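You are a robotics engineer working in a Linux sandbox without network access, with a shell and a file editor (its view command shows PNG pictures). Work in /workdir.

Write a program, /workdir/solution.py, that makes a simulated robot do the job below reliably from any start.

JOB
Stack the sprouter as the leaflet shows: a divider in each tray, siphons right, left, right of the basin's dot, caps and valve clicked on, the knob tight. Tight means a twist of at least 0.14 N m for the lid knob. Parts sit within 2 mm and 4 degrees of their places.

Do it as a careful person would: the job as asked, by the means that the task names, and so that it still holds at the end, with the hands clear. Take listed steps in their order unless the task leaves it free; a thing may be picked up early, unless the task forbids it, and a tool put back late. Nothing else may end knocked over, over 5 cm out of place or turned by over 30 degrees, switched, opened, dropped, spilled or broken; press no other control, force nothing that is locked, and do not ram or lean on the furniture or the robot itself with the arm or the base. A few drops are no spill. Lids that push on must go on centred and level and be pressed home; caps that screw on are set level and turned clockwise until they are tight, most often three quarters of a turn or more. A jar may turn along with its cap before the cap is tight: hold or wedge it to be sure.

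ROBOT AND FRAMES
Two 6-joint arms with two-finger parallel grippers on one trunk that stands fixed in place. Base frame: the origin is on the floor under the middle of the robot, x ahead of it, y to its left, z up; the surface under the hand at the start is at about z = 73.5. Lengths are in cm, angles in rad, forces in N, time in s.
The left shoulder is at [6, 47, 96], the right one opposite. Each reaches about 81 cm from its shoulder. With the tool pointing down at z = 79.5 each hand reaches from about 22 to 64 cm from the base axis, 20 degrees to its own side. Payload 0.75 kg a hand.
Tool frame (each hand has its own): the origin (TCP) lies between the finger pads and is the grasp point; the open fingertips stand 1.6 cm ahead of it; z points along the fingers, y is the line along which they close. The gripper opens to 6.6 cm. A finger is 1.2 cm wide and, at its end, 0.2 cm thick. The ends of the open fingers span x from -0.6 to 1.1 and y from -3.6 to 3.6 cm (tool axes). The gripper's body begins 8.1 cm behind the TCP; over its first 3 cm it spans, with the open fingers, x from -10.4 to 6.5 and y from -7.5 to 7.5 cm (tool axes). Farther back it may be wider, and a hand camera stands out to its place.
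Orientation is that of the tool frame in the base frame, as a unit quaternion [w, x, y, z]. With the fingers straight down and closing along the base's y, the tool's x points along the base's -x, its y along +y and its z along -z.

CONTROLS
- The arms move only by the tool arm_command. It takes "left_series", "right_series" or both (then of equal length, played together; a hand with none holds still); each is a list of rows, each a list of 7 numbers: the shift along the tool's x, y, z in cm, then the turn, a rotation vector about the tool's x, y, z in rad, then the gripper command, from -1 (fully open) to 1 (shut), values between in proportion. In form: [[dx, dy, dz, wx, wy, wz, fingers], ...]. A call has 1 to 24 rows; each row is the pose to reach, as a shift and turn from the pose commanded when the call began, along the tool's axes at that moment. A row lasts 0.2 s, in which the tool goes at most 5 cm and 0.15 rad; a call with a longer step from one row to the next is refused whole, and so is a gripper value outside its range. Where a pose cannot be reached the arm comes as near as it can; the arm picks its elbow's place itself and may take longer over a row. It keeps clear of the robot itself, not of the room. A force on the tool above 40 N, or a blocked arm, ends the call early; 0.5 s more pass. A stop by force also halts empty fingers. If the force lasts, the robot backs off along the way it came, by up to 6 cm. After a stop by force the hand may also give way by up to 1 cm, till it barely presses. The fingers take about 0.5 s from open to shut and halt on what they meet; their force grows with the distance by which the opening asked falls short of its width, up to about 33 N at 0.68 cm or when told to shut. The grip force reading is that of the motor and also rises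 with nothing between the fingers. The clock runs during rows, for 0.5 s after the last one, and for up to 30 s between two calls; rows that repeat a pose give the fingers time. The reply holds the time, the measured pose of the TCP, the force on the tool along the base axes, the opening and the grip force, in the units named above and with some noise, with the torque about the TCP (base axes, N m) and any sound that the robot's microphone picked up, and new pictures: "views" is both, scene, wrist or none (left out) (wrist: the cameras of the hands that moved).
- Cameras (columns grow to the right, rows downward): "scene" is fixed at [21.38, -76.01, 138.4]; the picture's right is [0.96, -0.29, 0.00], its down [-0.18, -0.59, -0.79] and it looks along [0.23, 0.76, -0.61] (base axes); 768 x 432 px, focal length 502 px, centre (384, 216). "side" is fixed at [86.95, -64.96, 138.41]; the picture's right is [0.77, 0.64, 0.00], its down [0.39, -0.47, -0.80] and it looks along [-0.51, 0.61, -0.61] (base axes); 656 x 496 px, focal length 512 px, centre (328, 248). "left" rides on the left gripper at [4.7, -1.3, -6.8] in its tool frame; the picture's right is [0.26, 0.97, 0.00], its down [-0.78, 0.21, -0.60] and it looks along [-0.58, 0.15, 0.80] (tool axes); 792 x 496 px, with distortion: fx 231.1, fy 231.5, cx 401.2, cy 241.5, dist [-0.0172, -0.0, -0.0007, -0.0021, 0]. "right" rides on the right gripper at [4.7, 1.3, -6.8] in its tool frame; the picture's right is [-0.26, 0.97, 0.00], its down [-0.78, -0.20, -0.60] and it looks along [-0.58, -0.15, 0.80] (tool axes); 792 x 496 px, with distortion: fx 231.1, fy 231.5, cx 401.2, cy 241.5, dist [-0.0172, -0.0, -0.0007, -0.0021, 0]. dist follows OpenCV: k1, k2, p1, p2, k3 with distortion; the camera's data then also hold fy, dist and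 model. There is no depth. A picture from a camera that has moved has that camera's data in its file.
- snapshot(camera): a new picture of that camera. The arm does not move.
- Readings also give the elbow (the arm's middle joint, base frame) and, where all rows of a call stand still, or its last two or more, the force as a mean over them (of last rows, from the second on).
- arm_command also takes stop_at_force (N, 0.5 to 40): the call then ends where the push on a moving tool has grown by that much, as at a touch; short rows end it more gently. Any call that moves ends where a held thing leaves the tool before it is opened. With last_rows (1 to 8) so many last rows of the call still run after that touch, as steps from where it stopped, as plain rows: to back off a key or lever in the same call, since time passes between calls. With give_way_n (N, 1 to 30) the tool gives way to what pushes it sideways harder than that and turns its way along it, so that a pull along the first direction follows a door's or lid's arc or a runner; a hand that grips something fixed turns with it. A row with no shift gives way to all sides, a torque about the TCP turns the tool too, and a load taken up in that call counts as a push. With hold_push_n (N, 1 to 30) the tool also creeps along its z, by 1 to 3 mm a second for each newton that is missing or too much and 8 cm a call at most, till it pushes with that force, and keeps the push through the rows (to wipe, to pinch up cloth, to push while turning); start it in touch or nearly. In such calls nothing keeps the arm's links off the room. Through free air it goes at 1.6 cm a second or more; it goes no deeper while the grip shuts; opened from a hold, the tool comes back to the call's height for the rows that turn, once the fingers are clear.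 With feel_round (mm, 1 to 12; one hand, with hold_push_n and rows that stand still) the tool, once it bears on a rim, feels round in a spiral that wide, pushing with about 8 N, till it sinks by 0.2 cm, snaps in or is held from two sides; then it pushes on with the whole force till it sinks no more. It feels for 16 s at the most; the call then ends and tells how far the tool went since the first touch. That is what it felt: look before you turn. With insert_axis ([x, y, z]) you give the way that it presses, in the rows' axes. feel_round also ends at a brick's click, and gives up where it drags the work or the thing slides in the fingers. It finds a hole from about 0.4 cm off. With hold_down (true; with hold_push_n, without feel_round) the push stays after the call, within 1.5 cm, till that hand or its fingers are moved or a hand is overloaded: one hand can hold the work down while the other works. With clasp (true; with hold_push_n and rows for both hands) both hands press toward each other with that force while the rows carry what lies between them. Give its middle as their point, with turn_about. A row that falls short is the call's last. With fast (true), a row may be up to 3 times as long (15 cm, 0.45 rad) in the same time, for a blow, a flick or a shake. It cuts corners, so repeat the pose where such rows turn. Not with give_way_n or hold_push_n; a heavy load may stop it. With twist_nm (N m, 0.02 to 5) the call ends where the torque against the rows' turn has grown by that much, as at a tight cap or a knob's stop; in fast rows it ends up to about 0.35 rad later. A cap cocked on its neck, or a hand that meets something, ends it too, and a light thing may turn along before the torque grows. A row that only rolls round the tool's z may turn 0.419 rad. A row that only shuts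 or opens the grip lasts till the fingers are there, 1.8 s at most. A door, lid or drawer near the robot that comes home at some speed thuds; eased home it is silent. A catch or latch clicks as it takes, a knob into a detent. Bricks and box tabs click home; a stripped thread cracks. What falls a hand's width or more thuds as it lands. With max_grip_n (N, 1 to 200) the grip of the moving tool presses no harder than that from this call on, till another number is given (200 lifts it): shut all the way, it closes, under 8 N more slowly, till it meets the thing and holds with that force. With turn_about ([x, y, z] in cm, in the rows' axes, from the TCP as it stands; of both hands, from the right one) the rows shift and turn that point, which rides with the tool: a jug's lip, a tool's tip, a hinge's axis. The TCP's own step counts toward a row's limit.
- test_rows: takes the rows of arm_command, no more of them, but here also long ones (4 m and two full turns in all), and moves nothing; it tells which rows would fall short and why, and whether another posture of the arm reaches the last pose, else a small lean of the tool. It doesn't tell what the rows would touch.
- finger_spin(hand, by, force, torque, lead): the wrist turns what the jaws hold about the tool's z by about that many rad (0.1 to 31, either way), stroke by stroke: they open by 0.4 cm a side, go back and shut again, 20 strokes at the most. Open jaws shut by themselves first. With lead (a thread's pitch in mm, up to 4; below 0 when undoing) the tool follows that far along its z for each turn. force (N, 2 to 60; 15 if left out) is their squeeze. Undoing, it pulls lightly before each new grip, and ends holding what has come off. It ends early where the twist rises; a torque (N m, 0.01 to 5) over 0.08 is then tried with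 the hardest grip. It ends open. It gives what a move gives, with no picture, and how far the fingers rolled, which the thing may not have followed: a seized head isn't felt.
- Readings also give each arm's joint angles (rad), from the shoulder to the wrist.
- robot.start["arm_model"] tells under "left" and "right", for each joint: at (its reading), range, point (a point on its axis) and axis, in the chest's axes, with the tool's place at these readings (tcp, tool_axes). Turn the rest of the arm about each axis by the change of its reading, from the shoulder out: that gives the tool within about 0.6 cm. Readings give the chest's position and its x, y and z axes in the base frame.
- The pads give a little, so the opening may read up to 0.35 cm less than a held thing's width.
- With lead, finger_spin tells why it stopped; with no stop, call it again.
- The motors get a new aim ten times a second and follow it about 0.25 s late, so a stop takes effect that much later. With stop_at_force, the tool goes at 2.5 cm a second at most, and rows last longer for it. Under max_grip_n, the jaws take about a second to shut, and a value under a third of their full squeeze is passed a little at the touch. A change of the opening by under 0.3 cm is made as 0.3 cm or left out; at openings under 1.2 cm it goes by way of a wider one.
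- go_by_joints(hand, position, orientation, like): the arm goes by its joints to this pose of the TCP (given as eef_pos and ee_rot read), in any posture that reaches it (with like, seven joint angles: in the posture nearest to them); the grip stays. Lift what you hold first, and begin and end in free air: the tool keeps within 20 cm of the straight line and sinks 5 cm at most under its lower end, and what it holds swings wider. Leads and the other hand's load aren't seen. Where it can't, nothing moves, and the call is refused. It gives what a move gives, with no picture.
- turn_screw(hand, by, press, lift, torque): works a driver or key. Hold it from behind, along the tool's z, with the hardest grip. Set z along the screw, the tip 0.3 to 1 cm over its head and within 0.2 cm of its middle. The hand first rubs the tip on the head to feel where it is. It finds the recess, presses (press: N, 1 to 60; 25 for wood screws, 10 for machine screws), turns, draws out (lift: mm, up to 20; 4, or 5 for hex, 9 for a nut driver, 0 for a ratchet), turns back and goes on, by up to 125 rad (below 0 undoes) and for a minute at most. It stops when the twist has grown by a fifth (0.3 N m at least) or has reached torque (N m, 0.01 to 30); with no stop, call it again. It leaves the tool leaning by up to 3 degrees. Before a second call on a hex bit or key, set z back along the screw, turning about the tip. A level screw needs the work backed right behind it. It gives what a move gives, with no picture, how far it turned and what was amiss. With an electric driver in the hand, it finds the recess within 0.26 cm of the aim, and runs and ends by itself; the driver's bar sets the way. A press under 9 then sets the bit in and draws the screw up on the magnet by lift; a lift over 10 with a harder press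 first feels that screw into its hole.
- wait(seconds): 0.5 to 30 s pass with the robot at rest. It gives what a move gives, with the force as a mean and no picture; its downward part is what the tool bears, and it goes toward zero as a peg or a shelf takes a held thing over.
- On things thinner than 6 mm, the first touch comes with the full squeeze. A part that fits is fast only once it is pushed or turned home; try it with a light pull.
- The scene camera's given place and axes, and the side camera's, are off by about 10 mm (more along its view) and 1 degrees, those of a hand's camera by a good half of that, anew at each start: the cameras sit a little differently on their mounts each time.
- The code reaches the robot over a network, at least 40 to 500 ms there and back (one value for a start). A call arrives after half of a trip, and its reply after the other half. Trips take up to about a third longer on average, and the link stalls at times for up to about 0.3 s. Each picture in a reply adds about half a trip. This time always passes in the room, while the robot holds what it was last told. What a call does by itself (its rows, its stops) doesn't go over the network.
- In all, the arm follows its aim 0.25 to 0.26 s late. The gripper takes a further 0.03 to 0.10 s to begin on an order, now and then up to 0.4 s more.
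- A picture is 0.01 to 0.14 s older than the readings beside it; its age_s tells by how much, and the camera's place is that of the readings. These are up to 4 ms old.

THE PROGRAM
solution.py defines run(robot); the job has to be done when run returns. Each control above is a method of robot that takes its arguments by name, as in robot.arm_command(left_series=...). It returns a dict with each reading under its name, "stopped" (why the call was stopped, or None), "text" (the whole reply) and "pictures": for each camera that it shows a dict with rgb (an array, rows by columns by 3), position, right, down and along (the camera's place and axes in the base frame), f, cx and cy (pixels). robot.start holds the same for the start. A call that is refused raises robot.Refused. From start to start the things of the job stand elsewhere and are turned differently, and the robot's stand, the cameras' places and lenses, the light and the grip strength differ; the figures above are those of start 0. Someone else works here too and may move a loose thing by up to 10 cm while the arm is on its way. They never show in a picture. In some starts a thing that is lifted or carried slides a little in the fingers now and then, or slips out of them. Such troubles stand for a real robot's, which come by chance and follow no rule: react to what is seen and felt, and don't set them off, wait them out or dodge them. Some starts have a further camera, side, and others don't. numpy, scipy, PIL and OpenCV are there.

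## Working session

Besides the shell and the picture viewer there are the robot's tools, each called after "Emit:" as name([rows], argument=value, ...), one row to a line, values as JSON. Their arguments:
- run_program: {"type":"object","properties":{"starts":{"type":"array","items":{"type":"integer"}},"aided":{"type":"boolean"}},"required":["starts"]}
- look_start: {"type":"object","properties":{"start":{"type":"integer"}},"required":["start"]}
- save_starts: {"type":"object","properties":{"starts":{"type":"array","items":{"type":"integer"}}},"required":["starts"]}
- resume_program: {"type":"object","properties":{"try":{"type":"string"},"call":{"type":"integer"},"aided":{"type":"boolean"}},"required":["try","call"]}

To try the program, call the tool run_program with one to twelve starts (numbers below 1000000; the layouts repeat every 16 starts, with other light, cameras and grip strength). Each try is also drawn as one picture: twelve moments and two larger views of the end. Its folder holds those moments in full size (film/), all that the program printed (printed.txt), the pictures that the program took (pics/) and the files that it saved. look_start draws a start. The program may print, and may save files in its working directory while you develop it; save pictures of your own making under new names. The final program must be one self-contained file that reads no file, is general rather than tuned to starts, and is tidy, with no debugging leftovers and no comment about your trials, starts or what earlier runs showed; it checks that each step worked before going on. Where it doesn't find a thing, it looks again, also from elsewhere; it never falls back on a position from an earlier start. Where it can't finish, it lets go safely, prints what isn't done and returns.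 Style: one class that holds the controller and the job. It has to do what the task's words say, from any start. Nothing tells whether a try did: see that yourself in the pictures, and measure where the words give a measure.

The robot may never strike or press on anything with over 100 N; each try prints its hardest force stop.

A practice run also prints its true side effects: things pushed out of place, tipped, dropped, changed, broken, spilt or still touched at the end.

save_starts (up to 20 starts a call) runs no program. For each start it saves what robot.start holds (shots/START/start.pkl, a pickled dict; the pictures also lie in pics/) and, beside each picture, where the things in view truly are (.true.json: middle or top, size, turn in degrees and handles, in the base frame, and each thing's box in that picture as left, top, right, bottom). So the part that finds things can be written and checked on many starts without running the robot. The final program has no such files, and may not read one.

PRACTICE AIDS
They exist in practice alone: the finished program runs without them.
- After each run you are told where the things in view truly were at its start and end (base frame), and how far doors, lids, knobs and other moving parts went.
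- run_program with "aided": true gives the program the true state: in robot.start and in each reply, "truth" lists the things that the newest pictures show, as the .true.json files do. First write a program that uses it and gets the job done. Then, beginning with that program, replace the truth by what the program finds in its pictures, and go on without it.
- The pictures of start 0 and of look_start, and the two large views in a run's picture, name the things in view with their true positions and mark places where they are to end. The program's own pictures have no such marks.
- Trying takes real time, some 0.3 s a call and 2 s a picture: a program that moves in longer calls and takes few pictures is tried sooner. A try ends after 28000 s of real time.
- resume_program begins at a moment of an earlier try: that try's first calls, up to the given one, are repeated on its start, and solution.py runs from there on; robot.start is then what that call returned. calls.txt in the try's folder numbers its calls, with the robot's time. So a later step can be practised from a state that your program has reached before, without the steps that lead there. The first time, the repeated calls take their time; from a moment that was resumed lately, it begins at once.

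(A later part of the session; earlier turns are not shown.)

```bash
cd /workdir; cat src/a_head.py src/b_shapes.py src/e_move.py
```

```text
"""Stacks the tiered sprouter with two arms, guided by the hand cameras."""
from functools import lru_cache
from itertools import islice, product
from operator import itemgetter

import cv2
import numpy as np
from scipy.optimize import least_squares
from scipy.spatial.transform import Rotation

DEG = np.pi / 180
HANDS = ('left', 'right')
SIDE = {'left': 1, 'right': -1}
UP = np.array([0., 0., 1.])
inv = np.linalg.inv
norm = np.linalg.norm
first = itemgetter(0)


class Record:
    """A bundle of named values."""

    def __init__(self, **values):
        vars(self).update(values)


def rot(vector):
    return cv2.Rodrigues(np.array(vector, float))[0]


def turn_of(matrix):
    return cv2.Rodrigues(matrix[:3, :3])[0][:, 0]


def frame(place=(0, 0, 0), axes=None):
    pose = np.eye(4)
    pose[:3, 3] = place
    if axes is not None:
        pose[:3, :3] = axes
    return pose


def spun(angle, axis=2):
    """The pose that is turned about one of the axes."""
    c, s = np.cos(angle), np.sin(angle)
    a, b = (axis + 1) % 3, (axis + 2) % 3
    pose = np.eye(4)
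    pose[a, a], pose[a, b], pose[b, a], pose[b, b] = c, -s, s, c
    return pose


def pose_of(step):
    return frame(step[:3], rot(step[3:]))


def step_of(pose):
    return np.r_[pose[:3, 3], turn_of(pose)]


def carried(pose, points):
    return np.asarray(points) @ pose[:3, :3].T + pose[:3, 3]


def raised(pose, height):
    return frame((0, 0, height)) @ pose


def unit(vectors):
    return vectors / np.maximum(norm(vectors, axis=-1, keepdims=True), 1e-9)


def heading(vector):
    return np.arctan2(vector[1], vector[0])


def tilt_of(pose):
    return np.arccos(np.clip(pose[2, 2], -1, 1))


def turns(pose, count):
    return [pose @ spun(2 * np.pi * index / count) for index in range(count)]


def along(place, axis):
    """The pose of a round part with this axis; where it lies, its x points up."""
    side = unit(np.cross(axis, UP)) if abs(axis[2]) < .9 else unit(np.cross(axis, [1, 0, 0]))
    return frame(place, np.array([np.cross(side, axis), side, axis]).T)


# The arm: joint axes, link offsets (cm), the joints' working ranges and what weighs on the links (link, cm, kg).
SHOULDER = {hand: np.array([6., 47. * SIDE[hand], 96.]) for hand in HANDS}
AXES = (2, 1, 1, 2, 1, 2)
LINKS = ((0, 0, 0), (0, 0, 0), (5.955, 0, 30), (0, 0, 20), (0, 0, 10), (0, 0, 19.98))
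WORKING = np.array([[-2, 2], [-1.6, 1.17], [.45, 2.9], [-1.8, 1.8], [.25, 2.1], [-2.95, 2.95]])
MASSES = ((1, (2, 0, 20), .8), (2, (0, 0, 10), .32), (3, (0, 0, 5), .41), (4, (0, 0, 4), .11),
          (5, (-1.5, 0, -11.5), .6))
DOWN = np.diag([-1., 1., -1., 1.])
# The least moves that friction allows the joints; the shoulder alone, and the wrist's joints.
LEAST_MOVE = np.array([.003, .004, .006, .002, .002, .002])
PITCH = np.array([0, 1, 0, 0, 0, 0])
WRIST = np.array([0, 0, 0, 1, 1, 1])


def link_poses(hand, joints):
    """The poses of the six links; the last one is the tool's."""
    pose, poses = frame(SHOULDER[hand]), []
    for angle, axis, offset in zip(joints, AXES, LINKS):
        link = spun(angle, axis)
        link[:3, 3] = offset
        pose = pose @ link
        poses.append(pose)
    return poses


def tool_pose(hand, joints):
    return link_poses(hand, joints)[-1]


def joints_for(hand, pose):
    """The joint angles with the elbow up, or None where the pose is too far."""
    wrist = pose[:3, 3] - LINKS[5][2] * pose[:3, 2] - SHOULDER[hand]
    upper, offset = np.hypot(LINKS[2][0], LINKS[2][2]), np.arctan2(LINKS[2][0], LINKS[2][2])
    fore = LINKS[3][2] + LINKS[4][2]
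    cosine = (wrist @ wrist - upper ** 2 - fore ** 2) / (2 * upper * fore)
    if abs(cosine) > 1:
        return None
    bend = np.arccos(cosine)
    waist, elbow = heading(wrist), bend + offset
    shoulder = (np.arctan2(norm(wrist[:2]), wrist[2]) - offset
                - np.arctan2(fore * np.sin(bend), upper + fore * np.cos(bend)))
    rest = (spun(waist) @ spun(shoulder + elbow, 1))[:3, :3].T @ pose[:3, :3]
    return np.array([waist, shoulder, elbow, np.arctan2(rest[1, 2], rest[0, 2]),
                     np.arccos(np.clip(rest[2, 2], -1, 1)), np.arctan2(rest[2, 1], -rest[2, 0])])


def jacobian(hand, joints, point):
    """How a point of the tool (base frame) moves with each joint: 3 x 6, cm per rad."""
    return np.array([np.cross(link[:3, axis], point - link[:3, 3])
                     for link, axis in zip(link_poses(hand, joints), AXES)]).T


def weight_torques(hand, joints):
    links, torques = link_poses(hand, joints), np.zeros(6)
    axes = np.array([link[:3, axis] for link, axis in zip(links, AXES)])
    origins = np.array([link[:3, 3] for link in links])
    for index, centre, mass in MASSES:
        arms = carried(links[index], centre) - origins
        torques[:index + 1] += .0981 * mass * (axes[:, 1] * arms[:, 0] - axes[:, 0] * arms[:, 1])[:index + 1]
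    return torques


def lag_of(hand, joints, ways, push=0.):
    """How far the joints come to rest from their aims after moving these ways, with the tool pushing down."""
    torques = weight_torques(hand, joints) + push / 100 * jacobian(hand, joints, tool_pose(hand, joints)[:3, 3])[2]
    return (torques * [0, 2.8, 2.55, 10, 9, 0] - ways * (2.7 + abs(torques) * [0, 1.55, 1.2, 0, 0, 0])) / 1000


def strain_of(joints):
    """How awkward a posture is; infinite where the arm can't work in it."""
    if joints is None:
        return np.inf
    room = np.minimum(joints - WORKING[:, 0], WORKING[:, 1] - joints)
    return np.inf if room.min() < 0 else (np.maximum(1 - room / .4, 0) ** 2).sum() + .1 * joints[3] ** 2


def leaning(place, yaw=0., lean=0., towards=0.):
    """A tool pose that points down, turned by yaw, with the fingers leaning out towards a heading."""
    return frame(place) @ spun(towards) @ spun(-lean, 1) @ spun(yaw - towards) @ DOWN


def square(half, z, corner=.6):
    """The outline of a square with rounded corners."""
    angles = (np.arange(4)[:, None] + np.linspace(0, 1, 5)).ravel() * np.pi / 2
    middles = np.repeat([[1, 1], [-1, 1], [-1, -1], [1, -1]], 5, axis=0) * (half - corner)
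    return np.c_[middles + corner * np.c_[np.cos(angles), np.sin(angles)], np.full(20, z)]


def rings(*profile):
    """Points of a round body, from pairs of radius and height."""
    angles = np.arange(32) * np.pi / 16
    return np.vstack([np.c_[r * np.cos(angles), r * np.sin(angles), np.full(32, z)] for r, z in profile])


def block(xs, ys, zs):
    return np.stack(np.meshgrid(xs, ys, zs, indexing='ij'), -1).reshape(-1, 3).astype(float)


def box(outer, inner, height, floor):
    """The solids of an open square box: four walls and a floor, each as a middle and half sizes."""
    middle, half = (outer + inner) / 2, (outer - inner) / 2
    return [(s * middle, 0, 0, half, outer, height / 2) for s in (1, -1)] + [
        (0, s * middle, 0, outer, half, height / 2) for s in (1, -1)] + [
        (0, 0, (floor - height) / 2, outer, outer, floor / 2)]


def rim_edges(height):
    """The edges of a tray or the tank: the rim's outside and inside, and the outline of the walls."""
    shoulder = square(5.806, height / 2 - .03, .52)
    return [(shoulder, 1), (square(5.497, height / 2 - .11, .25), -1),
            (np.vstack([shoulder, square(5.806, .68 - height / 2, .52)]), 1)]


def round_edges(*profile):
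    """The edges of a round part: its outline, and the shoulder under its top."""
    return [(rings(*profile), 1), (rings(profile[1]), 1)]


# The parts, each about its middle. An edge is the outline of a convex set of points, with the sign of the
# step in the part's colour from outside to inside; crisp is the share of the edges that a good fit meets.
SIPHON = 2.8
KINDS = {
    'basin': Record(colour='green', size=(12.6, 12.6, 4.), crisp=.5, solids=box(6.3, 5.5, 4., .5),
                    edges=[(np.vstack([square(6.37, 1.75, .93), square(6.17, 2., .73)]), 1),
                           (square(5.49, 1.9, .2), -1)]),
    'tray': Record(colour='white', size=(11.6, 11.6, 3.6), crisp=.6, edges=rim_edges(3.6),
                   solids=box(5.8, 5.5, 3.6, .7) + [(SIPHON, 0, -.6, .4, .4, .55), (0, 5.3, 0, .5, .2, 1.3),
                                                    (0, -5.3, 0, .5, .2, 1.3)]),
    'tank': Record(colour='blue', size=(11.6, 11.6, 4.6), crisp=.6, solids=box(5.8, 5.5, 4.6, .7),
                   edges=rim_edges(4.6)),
    'lid': Record(colour='green', size=(11.6, 11.6, 3.3), crisp=.65,
                  solids=[(0, 0, -1.25, 5.8, 5.8, .4), (0, 0, .4, 1, 1, 1.25)],
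                  edges=[(np.vstack([square(5.79, -.85, .53), square(5.78, -1.14, .53)]), 1)]),
    'divider': Record(colour='green', size=(.3, 10.9, 2.2), crisp=.55, solids=[(0, 0, 0, .15, 5.45, 1.1)],
                      edges=[(block([-.15, .15], [-5.35, 5.35], [-1.03, 1.09]), 1)]),
    'cap': Record(colour='red', size=(1.6, 1.6, 2.), crisp=.55, solids=[(0, 0, 0, .75, .75, 1)],
                  edges=round_edges((.79, -.98), (.79, .825), (.6, 1.))),
    'valve': Record(colour='yellow', size=(2., 2., 2.8), crisp=.5, solids=[(0, 0, 0, .95, .95, 1.4)],
                    edges=round_edges((.995, -1.37), (.978, 1.25), (.77, 1.4))),
    'knob': Record(colour='white', size=(3.2, 3.2, 2.8), crisp=.38, solids=[(0, 0, 0, 1.5, 1.5, 1.4)],
                   edges=round_edges((1.56, 0.), (1.57, 1.15), (1.32, 1.4))),
}
# In the fingers' shade the knob may be lighter or darker than what lies behind it.
HELD_EDGES = {'knob': [(rings((1.57, 0), (1.56, 1.1), (1.25, 1.4)), 0), (rings((1.25, 1.4)), 0)]}

COUNTS = {'basin': 1, 'tank': 1, 'tray': 3, 'lid': 1, 'divider': 3, 'cap': 3, 'valve': 1, 'knob': 1}
ROOM = 18
SURE = .25
HOLE = .25
ROUND = ('cap', 'valve', 'knob')
BOXES = ('basin', 'tray', 'tank')
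LEANS = (0, 12, -12, 24, -24, 36, -36)

# How strongly a pixel shows a colour, and whether it has that colour at all.
STRENGTH = {
    'green': lambda r, g, b: 2 * g - r - b,
    'blue': lambda r, g, b: 2 * b - r - g,
    'red': lambda r, g, b: r - g,
    'yellow': lambda r, g, b: .5 * (r + g) - 1.55 * b,
    'white': lambda r, g, b: np.minimum(np.minimum(r, g), b),
    'light': lambda r, g, b: .3 * r + .6 * g + .1 * b,
    'black': lambda r, g, b: -2.5 * np.minimum((r + g + b) / 3, 130),
}
HAS_COLOUR = {
    'green': lambda r, g, b: g > 1.2 * np.maximum(r, b) + 3,
    'blue': lambda r, g, b: (b > 1.4 * g) & (b > r + 15),
    'red': lambda r, g, b: r > 1.9 * g + 15,
    'yellow': lambda r, g, b: (g > 2.1 * b + 8) & (r > g) & (r < 1.7 * g),
    'white': lambda r, g, b: (abs(b - r) < .11 * g) & (abs(2 * g - r - b) < .14 * g) & (g > 70),
    'wood': lambda r, g, b: (r > 1.05 * g) & (r < 1.6 * g) & (b < .88 * g) & (b > .48 * g) & (g > 35),
    'board': lambda r, g, b: (b - r > .11 * g) & (r > .6 * g) & (b > g) & (b < 1.35 * g) & (g > 35),
}

# A finger in the tool frame, y counted from its pad: sections of z, x from, x to, y from, y to.
FINGER = ((1.6, -.05, .95, 0, .2), (-2, -1.3, 1.95, .1, 1.7), (-4, -2, 2.55, .2, 2.8), (-6, -2.4, 3.5, .3, 3),
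          (-7, -2.4, 1, .3, 7))
# Its sharp edges, as a start, an end and a direction away from the finger.
FINGER_EDGES = (((.945, .2, 1.58), (1.566, 1.457, -1.42), (0, 1, 0)),
                ((-.035, 0, 1.58), (-1.8, .48, -3.42), (-1, 0, 0)),
                ((.1, 0, 1.58), (.8, 0, 1.58), (0, 0, 1)))
# The bracket on the gripper's back, as x and z along its outline.
BRACKET = ((-4.5, -11), (-6.3, -11), (-8.2, -10.3), (-10.2, -9.5), (-10.8, -10.6), (-11.3, -11.8), (-10, -13.5))
TIP = .45
# The x and z of the upper front edge of the platform that carries the arms.
PLATFORM = (17.3, 83.3)
FULL_OPENING = 6.6
# The plan of the table: cell size, and the x and y of each cell.
CELL = .4
PLAN = np.stack(np.meshgrid(np.arange(16, 78, CELL), np.arange(-70, 74, CELL), indexing='ij'), -1)


def usual_mount(hand):
    """Where a hand's camera sits in its tool frame, before the fingers tell better."""
    s = SIDE[hand]
    axes = np.array([[.256 * s, .967, 0], [-.775, .205 * s, -.597], [-.577, .153 * s, .802]]).T
    return frame((4.76, -1.27 * s, -6.76), Rotation.from_matrix(axes).as_matrix())


def pixels(lens, points):
    """Where points in a camera's frame show in its picture."""
    fx, fy, cx, cy, k1, k2, p1, p2, k3 = lens
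    depth = np.maximum(points[..., 2], .2)
    x, y = np.clip(points[..., 0] / depth, -30, 30), np.clip(points[..., 1] / depth, -30, 30)
    r = np.minimum(x * x + y * y, 6)
    gain = 1 + r * (k1 + r * (k2 + r * k3))
    return np.stack([(x * gain + 2 * p1 * x * y + p2 * (r + 2 * x * x)) * fx + cx,
                     (y * gain + 2 * p2 * x * y + p1 * (r + 2 * y * y)) * fy + cy], -1)


def sampled(image, places, border=cv2.BORDER_REPLICATE):
    places = np.asarray(places, np.float32)
    values = cv2.remap(image, places if places.ndim == 3 else places[None], None, cv2.INTER_LINEAR,
                       borderMode=border)
    return values if places.ndim == 3 else values[0]


def outline(points, count):
    """Samples the outline of a convex set (camera frame): places, and directions along it."""
    flat = (points[:, :2] / np.maximum(points[:, 2:], .2) * 1000).astype(np.float32)
    order = cv2.convexHull(flat, returnPoints=False)[:, 0]
    loop = points[np.r_[order, order[0]]]
    sides = np.diff(loop, axis=0)
    lengths = norm(sides, axis=1)
    ends = np.cumsum(lengths)
    along = (np.arange(count) + .5) / count * ends[-1]
    index = np.searchsorted(ends, along)
    directions = unit(sides)[index]
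    return loop[index + 1] - directions * (ends[index] - along)[:, None], directions


def corners(kind):
    return block(*np.outer(KINDS[kind].size, [-.5, .5]))


@lru_cache(None)
def hand_points(opening):
    """Points on the fingers, the gripper's body and the cameras, in the tool frame."""
    table = np.array(FINGER)[::-1]
    across = np.linspace(-2.4, 2.4, 5)
    points = [block([-2.4, 1], np.linspace(-7.5, 7.5, 11), [-7.5]), block([4, 6.5], across, [-6.5, -9]),
              block([-4, 0, 4], [-4, 0, 4], [-13, -18, -23])] + [block([x], across, [z]) for x, z in BRACKET]
    for z in np.r_[1.6:-1.5:-.4, -2:-6.1:-.8]:
        back, front, inner, outer = (np.interp(z, table[:, 0], column) for column in table.T[1:])
        section = block(np.linspace(back, front, 4), np.linspace(inner, outer, 2 + (z < -1)) + opening / 2, [z])
        points += [section, section * [1, -1, 1]]
    return np.vstack(points)


def gap_between(points, parts):
    """The least distance from the points to the solids of the parts."""
    gap = 5.
    for part in parts:
        local = carried(inv(part.pose), points)
        local = local[(abs(local) < np.array(KINDS[part.kind].size) / 2 + gap).all(1)]
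        if len(local):
            solids = np.array(KINDS[part.kind].solids)[:, None]
            beyond = abs(local - solids[..., :3]) - solids[..., 3:]
            gap = min(gap, (norm(np.maximum(beyond, 0), axis=2) + np.minimum(beyond.max(2), 0)).min())
    return gap


# Where a hand looks from to survey its side: x, y outwards and lean in degrees.
SURVEY = ((31, 42, 0), (36, 42, 15), (43, 42, 28), (43, 16, 28), (36, 16, 15), (31, 16, 0))
# Where its camera stands round the basin, where in the picture it has the basin, and the wrist's roll.
CIRCLE = ((-8, 10, 22, 0, 0), (-14, 6, 18, 0, -1.4), (-10, 30, 30, -.6, -2.4), (-16, 18, 16, .5, -.7),
          (-20, 10, 30, -.5, 1), (0, 14, 20, 0, 1.6), (4, 26, 24, .6, 2.6))
# Where the table is searched.
SWEEP = block([37, 56], np.arange(-55, 56, 22), [0])
# The leaflet's steps: a part, its place in the frame of the last tier, and the side of a tray's siphon.
STEPS = (('tray', (0, 0, 3.3), 1), ('cap', (SIPHON, 0, .05), 0), ('divider', (0, 0, -.1), 0),
         ('tray', (0, 0, 3.1), -1), ('cap', (SIPHON, 0, .05), 0), ('divider', (0, 0, -.1), 0),
         ('tray', (0, 0, 3.1), 1), ('cap', (SIPHON, 0, .05), 0), ('divider', (0, 0, -.1), 0),
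         ('tank', (0, 0, 3.6), 0), ('valve', (0, 0, .15), 0), ('lid', (0, 0, 3.45), 0), ('knob', (0, 0, 2.5), 0))
# How far over its place a part meets what it goes into or onto.
ENTRY = {'tray': .5, 'tank': .5, 'lid': .5, 'divider': 2.4, 'cap': .9, 'valve': .65, 'knob': .55}
# Where else, in cm, a part is tried that does not go in.
PROBES = ((0, 0, 0), (0, 0, 0), (.2, 0, 0), (0, .2, 0), (-.2, 0, 0), (0, -.2, 0))
TIERS = (*BOXES, 'lid')
CLICKING = ('cap', 'valve')
# The knob's place on the lid when it is tight, the twist to reach (N m) and the ends of the wrist's strokes.
KNOB_HOME = (0, 0, 2.05)
TIGHT = .3
STROKE = (-2.5, 2.1)
TRIES = 8

    # ---- Moving ----

    def note(self, reply):
        """Takes over the readings of a reply."""
        self.reply = reply
        self.heard += ''.join(line for line in reply['text'].splitlines() if line.startswith('heard'))
        for hand in HANDS:
            w, x, y, z = reply[hand + '_ee_rot']
            self.read[hand] = frame(reply[hand + '_eef_pos'], Rotation.from_quat([x, y, z, w]).as_matrix())
        return reply

    def pose(self, hand):
        return self.true_pose(hand, self.read[hand])

    def joints(self, hand):
        return joints_for(hand, self.read[hand])

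    def opening(self, hand):
        return self.reply[hand + '_grip_width']

    def view(self, hand):
        """The picture of the last move."""
        return self.make_view(hand, self.reply['pictures'][hand], self.read[hand], self.opening(hand))

    def joints_at(self, hand, pose, exact=True):
        """The joint readings at which the tool really is at a pose, or None where it is too far."""
        stand, offsets, sag, wrist = self.errors[hand].reshape(4, 6)
        joints = joints_for(hand, frame(SHOULDER[hand]) @ inv(pose_of(stand)) @ frame(-SHOULDER[hand])
                            @ pose @ inv(pose_of(wrist)))
        if joints is None:
            return None
        result = joints - offsets
        for _ in range(2 * exact):
            result = joints - offsets - sag * weight_torques(hand, result)
        return result

    def strain(self, hand, pose):
        return strain_of(self.joints_at(hand, pose, False))

    def jump(self, hand, aim):
        """Goes to a commanded pose by the joints, after which the commanded pose is known."""
        x, y, z, w = Rotation.from_matrix(aim[:3, :3]).as_quat()
        self.note(self.robot.go_by_joints(hand=hand, position=aim[:3, 3].tolist(), orientation=[w, x, y, z]))
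        self.aim[hand] = aim
        self.adrift.discard(hand)

    def command(self, hand, aims, look=False, **options):
        """Sends commanded poses as rows."""
        while aims:
            chunk, aims = aims[:20], aims[20:]
            rows = [[*step_of(inv(self.aim[hand]) @ aim).tolist(), self.grip[hand]] for aim in chunk]
            views = 'wrist' if look and not aims else 'none'
            self.note(self.robot.arm_command(**{hand + '_series': rows}, views=views, **options))
            self.aim[hand] = chunk[-1]
            if self.reply['stopped']:
                self.lose_aim(hand)
                break
        return self.reply

    def lose_aim(self, hand):
        """Notes that the robot has taken the measured pose for the commanded one."""
        self.aim[hand] = self.read[hand]
        self.adrift.add(hand)

    def aim_for(self, hand, joints, ways, push=0.):
        """The aims with which the joints come to rest at these angles, after moving these ways."""
        weight, friction = self.extra_lag[hand]
        return joints - lag_of(hand, joints, ways, push) - weight - ways * friction

    def steer(self, hand, legs, **options):
        """Takes the joints' aims through legs, each an end and a pace in cm a row."""
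        last, aims = joints_for(hand, self.aim[hand]), [self.aim[hand]]
        for index, (end, pace) in enumerate(legs, 1):
            for count in range(1, 200):
                shares = 1 - (1 - np.arange(1, count + 1) / count) ** (1.5 if index == len(legs) else 1)
                leg = [tool_pose(hand, last + (end - last) * share) for share in shares]
                steps = np.array([step_of(inv(a) @ b) for a, b in zip(aims[-1:] + leg, leg)])
                if norm(steps[:, :3], axis=1).max() < pace and norm(steps[:, 3:], axis=1).max() < min(.145, pace / 12):
                    break
            aims, last = aims + leg, end
        self.command(hand, aims[1:] + aims[-1:], **options)

    def drive(self, hand, *goals, pace=4.5, free=True, **options):
        """Takes the joints through goals, allowing for their lag, and learns that lag in free air.

        Each leg begins by taking up the friction; a joint that is to stay rests in the middle of it.
        """
        joints, legs = self.joints(hand), []
        for goal in goals:
            ways = np.sign(goal - joints) * (abs(goal - joints) > LEAST_MOVE)
            far, goal = abs(goal - joints) > .01, np.where(ways, goal, joints)
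            legs += [(self.aim_for(hand, joints, ways), 4.5), (self.aim_for(hand, goal, ways), pace)]
            joints = goal
        self.steer(hand, legs, **options)
        if self.reply['stopped']:
            raise Mishap('the arm was stopped')
        if free and hand not in self.adrift:
            miss = np.clip(self.joints(hand) - joints, -.012, .012) * far * [.08, .2, .1, .1, .12, .1]
            self.extra_lag[hand] += [miss, miss * ways]

    def move(self, hand, *poses, **options):
        """Takes the tool through true poses."""
        goals = [self.joints_at(hand, pose) for pose in poses]
        if any(goal is None for goal in goals):
            raise Mishap('a pose is out of reach')
        self.drive(hand, *goals, **options)

    def rise(self, hand, height, **options):
        start = self.pose(hand)
        self.move(hand, self.lifted(hand, start, start[2, 3] + height), pace=1.2, **options)

    def pitched(self, hand, pose, height):
        """The pose that the shoulder alone raises by a height."""
        joints = self.joints_at(hand, pose)
        if joints is None:
            raise Mishap('a pose is out of reach')
        return self.true_pose(hand, None, joints=joints - PITCH * height / norm(pose[:2, 3] - SHOULDER[hand][:2]))

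    def fine_joints(self, hand, pose, point):
        """The joints that bring a point of the tool, and its heading, to a pose, with waist and elbow kept still."""
        joints, used = self.joints(hand), PITCH + WRIST > 0
        for _ in range(4):
            now = self.true_pose(hand, None, joints=joints)
            miss = np.r_[carried(pose, point) - carried(now, point), turn_of(pose @ inv(now))[2]]
            rolls = [link[2, axis] for link, axis in zip(link_poses(hand, joints), AXES)]
            joints[used] += np.linalg.solve(np.vstack([jacobian(hand, joints, carried(now, point)), rolls])[:, used], miss)
        return joints

    def trim(self, hand, pose, point):
        """Sets the wrist so that the shoulder alone brings a point of the tool to its place at a pose."""
        for effort in range(4):
            change = (self.fine_joints(hand, pose, point) - self.joints(hand)) * WRIST
            change *= abs(change) > [1, 1, 1, .003, .003, .007]
            if not change.any():
                break
            self.drive(hand, self.joints(hand) + change + .0012 * effort * np.sign(change), pace=1)

    def push(self, hand, force):
        """Presses straight down from where the tool bears on something."""
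        self.steer(hand, [(self.aim_for(hand, self.joints(hand), PITCH, force), .5)] * 2)

    def roll(self, hand, angle, pace=.1, **options):
        """Turns the tool clockwise about its own axis, by the last joint alone."""
        angles = np.linspace(0, angle, int(abs(angle) / pace) + 2)[1:]
        self.command(hand, [self.aim[hand] @ spun(share) for share in [*angles, angle]], **options)

    def set_fingers(self, hand, opening):
        self.grip[hand] = 1 - 2 * opening / FULL_OPENING
        self.command(hand, [self.aim[hand]] * 3)

    # ---- Keeping clear ----

    def ground_under(self, points):
        return self.table + sampled(self.ground, (points[:, 1::-1] - PLAN[0, 0, ::-1]) / CELL)

    def gap(self, hand, pose, opening, spared=()):
        """How far the hand at this pose, and what it holds, stay from the other parts, the platform and the ground."""
        points, held = hand_points(round(opening, 1)), self.held[hand]
        if held and held not in spared:
            sides = [np.linspace(-size / 2, size / 2, 2 + int(size / 1.5)) for size in KINDS[held.kind].size]
            points = np.vstack([points, carried(held.in_hand, block(*sides))])
        body, grazing, points = points[:, 2] < -6.2, .5 * (points[:, 2] > .7), carried(pose, points)
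        others = [part for part in self.parts if part is not held and part not in spared]
        return min(gap_between(points[~body], others), gap_between(points[body], others) - .6,
                   norm(np.maximum(points[:, ::2] - PLATFORM, 0), axis=1).min() - 2,
                   (points[:, 2] - self.ground_under(points) + grazing - .3 * body).min())

    def lifted(self, hand, pose, height):
        """The pose raised to a height, and drawn in towards the shoulder as far as the reach demands."""
        pose = raised(pose, max(0, height - pose[2, 3]))
        inward = frame(unit((SHOULDER[hand] - pose[:3, 3] + 20 * pose[:3, 2]) * [1, 1, 0]))
        for _ in range(20):
            joints = self.joints_at(hand, pose, False)
            if joints is not None and joints[2] > WORKING[2, 0]:
                break
            pose = inward @ pose
        return pose

    def way_is_clear(self, hand, way, margin):
        joints = [self.joints_at(hand, pose, False) for pose in way]
        for a, b in zip(joints, joints[1:]):
            count = 2 + int(abs(b - a) @ [50, 50, 40, 25, 25, 12] / 4)
            if any(self.gap(hand, self.true_pose(hand, None, joints=between), self.opening(hand)) < margin
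                   for between in np.linspace(a, b, count)[1:]):
                return False
        return True

    def travel(self, hand, goal, **options):
        """Goes to a pose by the lowest way that is clear: straight, or up, across and down."""
        if hand in self.adrift:
            self.jump(hand, self.aim[hand])
        start = self.pose(hand)
        margin = min(2, *(self.gap(hand, pose, self.opening(hand)) - .4 for pose in (start, goal)))
        low = max(start[2, 3], goal[2, 3])
        ways = [[start, goal]] + [[start, self.lifted(hand, start, height), self.lifted(hand, goal, height), goal]
                                  for height in np.arange(low, max(low + 6, self.table + 40), 3)]
        for way in ways:
            if self.way_is_clear(hand, way, margin):
                self.move(hand, *way[1:], pace=3.5 if self.held[hand] else 4.7, **options)
                return
        raise Mishap('no clear way')
```

```bash
cd /workdir; cat src/i_job.py
```

```text
    # ---- The job ----

    def loose(self, *kinds):
        return [part for part in self.parts if part.kind in kinds and part not in self.stack]

    def way_for(self, basin, spot):
        """The freest way on which to slide the basin to a spot, and the parts that stand in it."""
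        shift, turn = spot[:3, 3] - basin.pose[:3, 3], turn_of(spot @ inv(basin.pose))[2]
        sides = np.linspace(-7, 7, 15)
        footprint, options = block(sides, sides, [-1.5, -.5]), []
        for across, round_ in product((1, 2, 4), (1, .5, 3)):
            way = [frame(shift * [share, share ** across, 0]) @ basin.pose @ spun(turn * share ** round_)
                   for share in np.linspace(0, 1, 9)[1:]]
            points = np.vstack([carried(pose, footprint) for pose in way])
            blockers = [part for part in self.parts if part is not basin and gap_between(points, [part]) < .3]
            options.append(((self.ground_under(points) - self.table).sum() + 10 * len(blockers), way, blockers))
        return min(options, key=first)[1:]

    def slide_basin(self):
        """Draws the heavy basin along the table to where both arms can work over it."""
        basin, = self.loose('basin')
        spots = [pose for pose in self.free_places('basin', self.loose('basin', 'lid', *ROUND), 1) if pose[2, 3] < self.table + 2.5]
        spot = min(spots, key=lambda pose: max(norm(pose[:2, 3] - shoulder[:2]) for shoulder in SHOULDER.values()))
        spot = max(turns(spot, 4), key=lambda pose: pose[:3, 0] @ basin.pose[:3, 0])
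        way, blockers = self.way_for(basin, spot)
        for part in blockers:
            self.set_aside(part, np.array([pose[:2, 3] for pose in way]))
        hand = self.take(basin, [spot]).hand
        way = [raised(pose, .2) @ inv(basin.in_hand) for pose in self.way_for(basin, spot)[0]]
        try:
            self.move(hand, *way, pace=1.5, free=False)
        finally:
            self.let_go(hand)
        self.use(hand)
        basin.pose = frame(basin.pose[:3, 3] * [1, 1, 0] + spot[2, 3] * UP) @ spun(heading(basin.pose[:3, 0]))
        self.locate(hand, basin, way[-1])
        if norm(basin.pose[:2, 3] - spot[:2, 3]) > 1.2:
            raise Mishap('the basin did not get to its spot')
        self.stack.append(basin)

    def lay_out(self):
        """Stands the round parts upright and clear of the stack."""
        spot = self.stack[0].pose[None, :2, 3]
        for part in self.loose(*ROUND):
            if part.pose[2, 2] < .9 or part.kind != 'cap' and 6 < norm(spot - part.pose[:2, 3]) < ROOM - 3:
                self.set_aside(part, spot)

    def height_over(self, hand, goal):
        return (self.pose(hand) @ self.held[hand].in_hand)[2, 3] - goal[2, 3]

    def hover(self, hand, base, relative):
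        """Holds the part just over its place on a tier, and measures both there."""
        part = self.held[hand]
        views = self.locate(hand, base, base.pose @ relative @ inv(part.in_hand))
        self.check_hold(hand)
        entry = raised(base.pose @ relative, ENTRY[part.kind]) @ inv(part.in_hand)
        self.travel(hand, self.pitched(hand, entry, 4))
        self.move(hand, self.pitched(hand, entry, 1.4), pace=1, look=True)
        self.check_hold(hand)
        if part.kind not in TIERS:
            self.confirm(base, [views[-1], self.view(hand)], shift=.1, tilt=.005)

    def enter(self, hand, goal):
        """Lowers the part from its hover into or onto its place, and tells whether it went in."""
        part = self.held[hand]
        height, size = ENTRY[part.kind], KINDS[part.kind].size[2]
        entry, foot = raised(goal, height) @ inv(part.in_hand), carried(part.in_hand, (0, 0, -size / 2))
        self.trim(hand, entry, foot)
        below = self.fine_joints(hand, raised(entry, -1.3), foot)
        self.drive(hand, np.where(PITCH, below, self.joints(hand)), pace=1, free=False)
        if self.height_over(hand, goal) < height - .65 and part.kind == 'divider':
            self.drive(hand, self.fine_joints(hand, raised(goal, -.7) @ inv(part.in_hand), foot), pace=1, free=False)
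        return self.height_over(hand, goal) < (.4 if height > .6 else .27)

    def click(self, hand):
        """Presses the held part harder and harder till it is heard to snap on."""
        for force in (10, 16, 22, 28, 33):
            if 'snap' not in self.heard:
                self.push(hand, force)
        return 'snap' in self.heard

    def insert(self, hand, base, relative):
        """Puts the held part in its place on a tier; where it does not go in, it is measured and tried anew."""
        kind, self.heard = self.held[hand].kind, ''
        for probe in PROBES:
            self.hover(hand, base, relative)
            if self.enter(hand, frame(probe) @ base.pose @ relative) and (kind not in CLICKING or self.click(hand)):
                return
            if 'snap' in self.heard:
                return
            self.rise(hand, ENTRY[kind] + 3, free=False)
        raise Mishap(f'the {kind} does not go in')

    def check_seat(self, hand, part, base, relative):
        """Makes sure that a part that was let go sits in its place on a tier."""
        near = self.pose(hand)
        self.use(hand)
        part.pose = base.pose @ relative
        views = self.locate(hand, part, raised(near, -5))
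        if part.kind not in TIERS:
            self.confirm(base, views, shift=.2, tilt=.01)
        goal = base.pose @ relative
        if part.kind in ROUND:
            off = (part.pose[:3, 3] - goal[:3, 3])[None]
        else:
            off = carried(inv(goal) @ part.pose, corners(part.kind)) - corners(part.kind)
        self.last_off = off
        # The ends of a divider are hidden in the slots that hold them.
        if off[:, 2].max() > .3 or abs(off[:, :1 if part.kind == 'divider' else 2]).max() > .35:
            raise Mishap(f'the {part.kind} does not sit in its place')

    def add(self, kind, place, side):
        """Brings the next part to the stack."""
        self.lay_out()
        base = self.top_tier()
        goals = turns(base.pose @ frame(place), 12 if kind in ROUND else 2 if kind == 'divider' else 4)
        if side:
            goals = [max(goals, key=lambda pose: side * pose[:3, 0] @ self.stack[0].pose[:3, 0])]
        part = min(self.loose(kind), key=lambda part: norm(part.pose[:2, 3] - base.pose[:2, 3]))
        plan = self.take(part, goals)
        relative = inv(base.pose) @ plan.goal
        self.lift(plan.hand)
        self.insert(plan.hand, base, relative)
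        self.let_go(plan.hand)
        if kind not in CLICKING:
            self.check_seat(plan.hand, part, base, relative)
        part.pose = base.pose @ relative
        self.stack.append(part)

    def over_knob(self, knob):
        """The plan to take the knob with the wrist's axis on its own, at the start of a stroke."""
        hand = self.nearest_hand(knob.pose[:3, 3])
        grasp, = self.grasps('knob', hand, (0,))
        grasp.pose = grasp.pose @ frame((TIP, 0, .2)) @ pose_of(self.errors[hand][-6:])
        joints = self.joints_at(hand, knob.pose @ grasp.pose)
        if joints is None:
            raise Mishap('the knob is out of reach')
        joints[5] = STROKE[0]
        return Record(hand=hand, grasp=grasp, start=self.true_pose(hand, None, joints=joints) @ inv(grasp.pose))

    def stroke(self, hand):
        """Grips the knob and turns it, by small steps where it resists; tells whether it got tight."""
        self.set_fingers(hand, 0)
        if self.opening(hand) < 2.5:
            raise Mishap('the knob is not between the fingers')
        self.push(hand, 10)
        twist = 0
        while twist < TIGHT:
            room = STROKE[1] - self.joints(hand)[5]
            if (self.reply['stopped'] or twist > .11) and room > -.8:
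                self.roll(hand, .025)
            elif room > .1:
                self.roll(hand, min(room, 1.7), twist_nm=.12)
            else:
                return False
            twist = self.reply[hand + '_moment'][2]
        return True

    def tighten(self):
        """Screws the knob down, with a push on the stack that keeps it from turning along."""
        lid, knob = self.stack[-2:]
        plan = self.over_knob(knob)
        self.use(plan.hand)
        self.locate(plan.hand, knob, plan.start @ plan.grasp.pose)
        plan = self.over_knob(knob)
        self.surround(knob, plan)
        hand = plan.hand
        for _ in range(9):
            tight = self.stroke(hand)
            self.release(hand)
            if tight:
                self.rise(hand, 5, free=False)
                return self.check_seat(hand, knob, lid, frame(KNOB_HOME))
            self.roll(hand, STROKE[0] - self.joints(hand)[5], .3)
            self.move(hand, plan.start @ plan.grasp.pose, pace=1)
        raise Mishap('the knob does not get tight')

    def recover(self):
        """After a mishap: draws the hands up, puts back what they hold, and finds what was lost."""
        for hand in HANDS:
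            if self.held[hand]:
                self.check_grip(hand)
                self.set_down(hand, self.held[hand].pose)
            elif self.gap(hand, self.pose(hand), self.opening(hand)) < 1.5:
                self.set_fingers(hand, min(FULL_OPENING, self.opening(hand) + .6))
                self.rise(hand, 5, free=False)
        while self.lost:
            self.search(self.lost[0])

    def persist(self, step, *arguments):
        """Does a step, and after a mishap does it again."""
        for _ in range(TRIES):
            try:
                self.recover()
                return step(*arguments)
            except (Mishap, self.robot.Refused) as mishap:
                print('Mishap:', mishap)
        raise Mishap('a step failed again and again')

    def work(self):
        self.take_stock(*self.calibrate())
        self.persist(self.slide_basin)
        for step in STEPS:
            self.persist(self.lay_out)
            self.persist(self.add, *step)
        self.persist(self.tighten)
        self.tight = True

    def withdraw(self):
        """Puts down what the hands still hold, and takes them clear of the table."""
        self.lost = []
        for step, *arguments in (self.recover,), (self.park, 'left'), (self.park, 'right'):
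            try:
                step(*arguments)
            except (Mishap, self.robot.Refused) as mishap:
                print('Mishap:', mishap)

    def left_to_do(self):
        steps = ['place the basin', *(f'add a {kind}' for kind, _, _ in STEPS)][len(self.stack):]
        return steps + ['tighten the knob'] * (not self.tight)
```

```bash
cd /workdir; cat src/g_start.py src/h_handle.py
```

```text
    # ---- Getting to know the robot and the table ----

    def park(self, hand):
        self.travel(hand, leaning((28, 45 * SIDE[hand], 102)))

    def survey(self, hand):
        """Pictures of the hand's half of the table."""
        views = []
        for x, y, lean in SURVEY:
            self.move(hand, leaning((x, y * SIDE[hand], 102), -15 * DEG * SIDE[hand], lean * DEG), look=True)
            views.append(self.view(hand))
        return views

    def circle(self, hand, target):
        """Pictures of a place from all round, in varied postures."""
        views = []
        for x, y, z, aside, roll in CIRCLE:
            place = target + [x, y * SIDE[hand], z]
            ray, options = unit(target - place), []
            for column, angle in product((aside, -aside, .9, -.9), np.arange(0, 2 * np.pi, .1)):
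                towards = Rotation.align_vectors([ray], [unit(np.array([column, -.55, 1]))])[0].as_matrix()
                pose = frame(place, rot(ray * angle) @ towards) @ inv(self.mount[hand])
                joints, points = self.joints_at(hand, pose, False), carried(pose, hand_points(FULL_OPENING))
                if strain_of(joints) < 9 and abs(joints[3]) < 1.3 and (points[:, 2] > target[2] + 8).all() and (
                        points[:, 0] < target[0] + 13).all():
                    options.append((abs(joints[5] + SIDE[hand] * roll) + .3 * (column != aside), pose))
            if options:
                self.move(hand, min(options, key=first)[1], look=True)
                views.append(self.view(hand))
        return views

    def calibrate(self):
        """Finds the cameras' places and the arms' errors from the fingers and from pictures of the basin."""
        views, rough = [], [1.5, 1.5, 1, .04, .04, .08]
        for hand in HANDS:
            self.jump(hand, leaning((28, 45 * SIDE[hand], 102)))
        for hand in HANDS:
            own = self.survey(hand)
            self.park(hand)
            self.balance(hand, own)
            self.find_mount(hand, own)
            views += own
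        for view in views:
            self.place_view(view)
        basin = max(self.hints('basin', views, self.table + 2, 3),
                    key=lambda pose: sum(view.sighting.support - .5 for view in views if self.sight(view, pose, rough)))
        for hand in HANDS:
            views += self.circle(hand, basin[:3, 3])
            self.park(hand)
        for spread in (rough, [.5, .5, .5, .02, .02, .02], [.3, .3, .3, .02, .02, .02]):
            for view in views:
                self.sight(view, basin, spread)
            basin = self.adjust_arms(views, basin)
        self.table = basin[2, 3] - 2
        return basin, views

    def take_stock(self, basin, views):
        """Finds the ground and all the parts."""
        self.map_ground(views)
        self.parts = [Record(kind='basin', pose=basin, sought=False)]
        for kind, count in COUNTS.items():
            if kind != 'basin':
                self.parts += self.find(kind, views, count, self.parts)
        for part in self.parts:
            self.orient(part, self.views_on(part.pose[:3, 3], views, len(views) if part.kind == 'basin' else 6))
        self.map_obstacles()
        for kind, count in COUNTS.items():
            self.lost += [Record(kind=kind, pose=frame((45, 0, 0))) for _ in range(count - len(self.loose(kind)))]
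        self.parts += self.lost

    # ---- Finding parts again ----

    def use(self, hand):
        """Gets the other arm out of the way, and opens the empty fingers."""
        other = HANDS[hand == 'left']
        if abs(self.read[other][1, 3]) < 40 or self.read[other][2, 3] < 97:
            self.park(other)
        if not self.held[hand]:
            self.grip[hand] = -1.

    @staticmethod
    def nearest_hand(place):
        return min(HANDS, key=lambda hand: norm(place[:2] - SHOULDER[hand][:2]))

    def top_tier(self):
        return [part for part in self.stack if part.kind in TIERS][-1]

    def place_part(self, part, pose):
        """Notes where a part is; the stack moves as one."""
        shift = pose @ inv(part.pose)
        for member in self.stack if part in self.stack and part.kind in TIERS else [part]:
            member.pose = shift @ member.pose

    def miss(self, part):
        """The mishap of a part that has to be searched for."""
        self.lost.append(part)
        return Mishap(f'the {part.kind} is not where it was')

    def confirm(self, part, views, **options):
        """Takes a part's pose from views that have to show it near its noted place."""
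        found = self.refine(part.kind, part.pose, views, **options) if views else None
        if not views or found.seen < .2 or found.support < KINDS[part.kind].crisp * (.45 if part.sought else .6):
            raise self.miss(part)
        self.place_part(part, found.pose)

    def locate(self, hand, part, near):
        """Measures a part from two sides, close to a tool pose."""
        views = [self.look(hand, pose) for pose in self.viewpoints(hand, part, near)]
        self.confirm(part, views)
        return views

    def recognise(self, part, views):
        """Looks for a lost part in the views: at its noted place, on the ground, and in or on the stack."""
        size = KINDS[part.kind].size
        others = [other for other in self.parts if other not in self.lost and other not in self.stack]
        fits = [self.refine(part.kind, part.pose, views, .8, .08)] if part.pose[2, 3] > self.table else []
        if part in self.stack:
            fits += self.find(part.kind, views, 1, others, part.pose[2, 3] - size[2] / 2)
        else:
            fits += self.find(part.kind, views, 1, others + self.stack)
        if self.stack and part not in self.stack:
            tier = self.top_tier()
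            level = tier.pose[2, 3] + (KINDS[tier.kind].size[2] / 2 - .7) * (1 if part.kind in TIERS else -1)
            fits += [found for found in self.find(part.kind, views, 1, [], level)
                     if norm(found.pose[:2, 3] - tier.pose[:2, 3]) < 6 and not any(
                         norm(found.pose[:3, 3] - member.pose[:3, 3]) < 1 for member in self.stack)]
        best = max(fits, key=lambda found: found.score, default=None)
        if not best or best.score < .55 * KINDS[part.kind].crisp:
            return False
        ways = turns(best.pose, 4 if part.kind in TIERS else 1)
        self.place_part(part, max(ways, key=lambda pose: pose[:3, 0] @ part.pose[:3, 0]))
        if part.kind != 'basin' and part not in self.stack:
            self.orient(part, self.views_on(part.pose[:3, 3], views, 6))
        return True

    def search(self, part):
        """Looks for a lost part from above, first round its last place, then all over the table."""
        last, views = part.pose[:3, 3] * [1, 1, 0], []
        for place in [last, *sorted(SWEEP, key=lambda place: norm(place - last))]:
            tops = [tier.pose[2, 3] for tier in self.stack if norm(tier.pose[:2, 3] - place[:2]) < 9]
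            hand, place = self.nearest_hand(place), place + max([self.table, *tops]) * UP
            self.use(hand)
            inward = heading(SHOULDER[hand] - place)
            for turn in (-1.3, 0, 1.3):
                cameras = [place + carried(spun(inward + turn), (out, 0, up)) for out, up in ((9, 25), (15, 28), (22, 30))]
                views += self.peek(hand, place + rings((11, 1)), cameras)
            if views and self.recognise(part, views[-9:]):
                part.sought = True
                self.lost = [other for other in self.lost if other is not part]
                return
        raise Mishap(f'the {part.kind} was not found')

    # ---- Handling ----

    def surround(self, part, plan):
        """Brings the open fingers round a part, with a last look on the way."""
        hand, grasp, part.pose = plan.hand, plan.grasp, plan.start
        self.grip[hand] = 1 - 2 * grasp.opening / FULL_OPENING
        self.travel(hand, raised(part.pose @ grasp.pose, 5))
        self.move(hand, raised(part.pose @ grasp.pose, 2.6), pace=1, look=True)
        self.confirm(part, [self.view(hand)], shift=.25, tilt=.01)
        if norm(part.pose[:3, 3] - plan.start[:3, 3]) > .5:
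            raise Mishap(f'the {part.kind} has moved')
        part.pose = plan.start
        goal = part.pose @ grasp.pose
        self.move(hand, goal, pace=1)
        if self.pose(hand)[2, 3] > goal[2, 3] + .3:
            self.move(hand, raised(goal, -.15), pace=1, free=False)
        if self.pose(hand)[2, 3] > goal[2, 3] + .6:
            raise self.miss(part)
        self.trim(hand, raised(goal, self.pose(hand)[2, 3] - goal[2, 3]), np.array([TIP, 0, 1]))

    def take(self, part, goals, leans=LEANS):
        """Measures and grips a part so that it can be brought to one of the goals."""
        plan = self.plan(part, goals, leans)
        if plan:
            self.use(plan.hand)
            views = self.locate(plan.hand, part, plan.start @ plan.grasp.pose)
            if part.kind == 'tray' or part.kind in ROUND and abs(part.pose[2, 2]) > .7:
                self.orient(part, views)
            plan = self.plan(part, goals, leans, [plan.hand])
        if not plan:
            raise Mishap(f'no way to take the {part.kind}')
        self.surround(part, plan)
        self.set_fingers(plan.hand, 0)
        if self.opening(plan.hand) < .1:
            raise self.miss(part)
        # The pads centre the part and square it up, but for the turn of the lid about its stud.
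        off = step_of(inv(self.pose(plan.hand)) @ part.pose @ plan.grasp.pose) * [1, 0, 1, 0, 1, part.kind == 'lid']
        part.in_hand, part.width = pose_of(off) @ inv(plan.grasp.pose), self.opening(plan.hand)
        self.held[plan.hand] = part
        return plan

    def lift(self, hand):
        self.rise(hand, 4, look=True)
        self.check_hold(hand)

    def check_grip(self, hand):
        """Makes sure that the part is still between the fingers."""
        part = self.held[hand]
        if self.opening(hand) < max(.1, part.width - .5):
            part.pose, self.held[hand] = self.pose(hand) @ part.in_hand, None
            raise self.miss(part)

    def check_hold(self, hand):
        """Measures, in the last move's picture, how the part sits between the fingers."""
        self.check_grip(hand)
        part, view = self.held[hand], self.view(hand)
        view.load = None
        self.place_view(view)
        if part.kind in ROUND:
            view.clear |= np.uint8(cv2.dilate(self.layer(view, KINDS[part.kind].colour, True), np.ones((9, 9))))
        spread = [.15, .003, .2, .001, .03, .01 if part.kind == 'lid' else .001]
        fits = [self.fit(part.kind, view.tool @ raised(part.in_hand, slip), [view], spread, HELD_EDGES.get(part.kind),
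                         axes=view.tool[:3, :3]) for slip in (0, .6)]
        found = self.last_hold = max(fits, key=lambda found: found.support)
        if found.support > .5 * KINDS[part.kind].crisp:
            part.in_hand = inv(view.tool) @ found.pose

    def release(self, hand):
        """Eases the arm and opens the fingers a little."""
        self.drive(hand, self.joints(hand), free=False)
        self.set_fingers(hand, self.opening(hand) + 1.2)

    def let_go(self, hand):
        part, self.held[hand] = self.held[hand], None
        part.pose = self.pose(hand) @ part.in_hand
        self.release(hand)
        self.rise(hand, 5, free=False)

    def set_down(self, hand, goal):
        """Sets the held part down at a pose on the ground."""
        part = self.held[hand]
        self.travel(hand, raised(goal, 3) @ inv(part.in_hand), look=True)
        self.check_hold(hand)
        self.move(hand, raised(goal, 1) @ inv(part.in_hand), pace=1)
        self.move(hand, raised(goal, -.4) @ inv(part.in_hand), pace=1, free=False)
        self.let_go(hand)
        part.pose = frame(part.pose[:3, 3] * [1, 1, 0] + goal[2, 3] * UP, goal[:3, :3])

    # ---- Making room ----

    def free_places(self, kind, spared, margin):
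        """Level poses on even ground where a part of this kind has room."""
        size = KINDS[kind].size
        taken = np.uint8(self.top < 1) | np.uint8(self.ground > 1.01)
        taken |= np.uint8(cv2.morphologyEx(self.ground, cv2.MORPH_GRADIENT, np.ones((2, 2))) > .5)
        for part in self.parts:
            if part not in spared:
                cells = (carried(part.pose, corners(part.kind))[:, 1::-1] - PLAN[0, 0, ::-1]) / CELL
                cv2.fillConvexPoly(taken, cv2.convexHull(cells.round().astype(np.int32)), 1)
        offsets = np.arange(-30, 31) * CELL
        grid, poses = block(offsets, offsets, [0]).reshape(61, 61, 3), []
        for yaw in np.array([0] if kind in ROUND else [0, -8, 8, -16, 16]) * DEG:
            kernel = np.uint8((abs(carried(spun(-yaw), grid)[..., :2]) < size[1] / 2 + margin).all(2))
            free = cv2.dilate(taken, kernel, borderValue=1)[::2, ::2] == 0
            poses += [frame((*place, self.table + ground + size[2] / 2)) @ spun(yaw)
                      for place, ground in zip(PLAN[::2, ::2][free], self.ground[::2, ::2][free])]
        return poses

    def places_for(self, part, keep_off):
        """A few free places near a part, in easy reach and well away from the places to keep off."""
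        def cost(pose):
            reach = min(norm(pose[:2, 3] - shoulder[:2]) for shoulder in SHOULDER.values())
            crowding = max(0, ROOM - norm(keep_off - pose[:2, 3], axis=1).min())
            return norm(pose[:2, 3] - part.pose[:2, 3]) + 2 * max(0, abs(reach - 42) - 7) + 20 * crowding

        places = []
        for pose in sorted(self.free_places(part.kind, [part], 2.5 if part.kind in ROUND else 1), key=cost):
            if len(places) < 5 and all(norm(pose[:2, 3] - other[:2, 3]) > 4 for other in places):
                places.append(pose)
        return places

    def tell_ends(self, part):
        """Looks at both ends of a round part that lies, to tell which is open."""
        hand, views = self.nearest_hand(part.pose[:3, 3]), []
        self.use(hand)
        for end in (1, -1):
            cameras = [part.pose[:3, 3] + height * (UP + end * part.pose[:3, 2]) for height in (11, 14, 17)]
            views += self.peek(hand, carried(part.pose, 1.5 * corners(part.kind)), cameras)
        self.confirm(part, views)
        self.orient(part, views)

    def set_aside(self, part, keep_off):
        """Stands a part upright on a free place; a round one is turned over, a quarter at a time."""
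        size = KINDS[part.kind].size
        for _ in range(4):
            hand, places = self.nearest_hand(part.pose[:3, 3]), self.places_for(part, keep_off)
            upright = [pose for place in places for pose in turns(place, 12 if part.kind in ROUND else 4)]
            lying = [along(pose[:3, 3] - (size[2] - size[0]) / 2 * UP, pose[:3, 0]) for pose in upright]
            lying = [pose for pose in lying if part.kind in ROUND and any(
                self.strain(hand, pose @ grasp.pose) < 1 for grasp in self.grasps(part.kind, hand, (45,)))]
            if abs(part.pose[2, 2]) < .7:
                self.tell_ends(part)
                ways = [(upright, (45, 41, 49)), (lying, (90, 70, 110))]
            else:
                ways = [(upright, LEANS)] if part.pose[2, 2] > 0 else [(lying, (135, 131, 139))]
            goals, leans = next((way for way in ways[:-1] if self.plan(part, *way)), ways[-1])
            plan = self.take(part, goals, leans)
            self.lift(plan.hand)
            self.set_down(plan.hand, plan.goal)
            if goals is upright:
                return
        raise Mishap(f'the {part.kind} is not upright')
```

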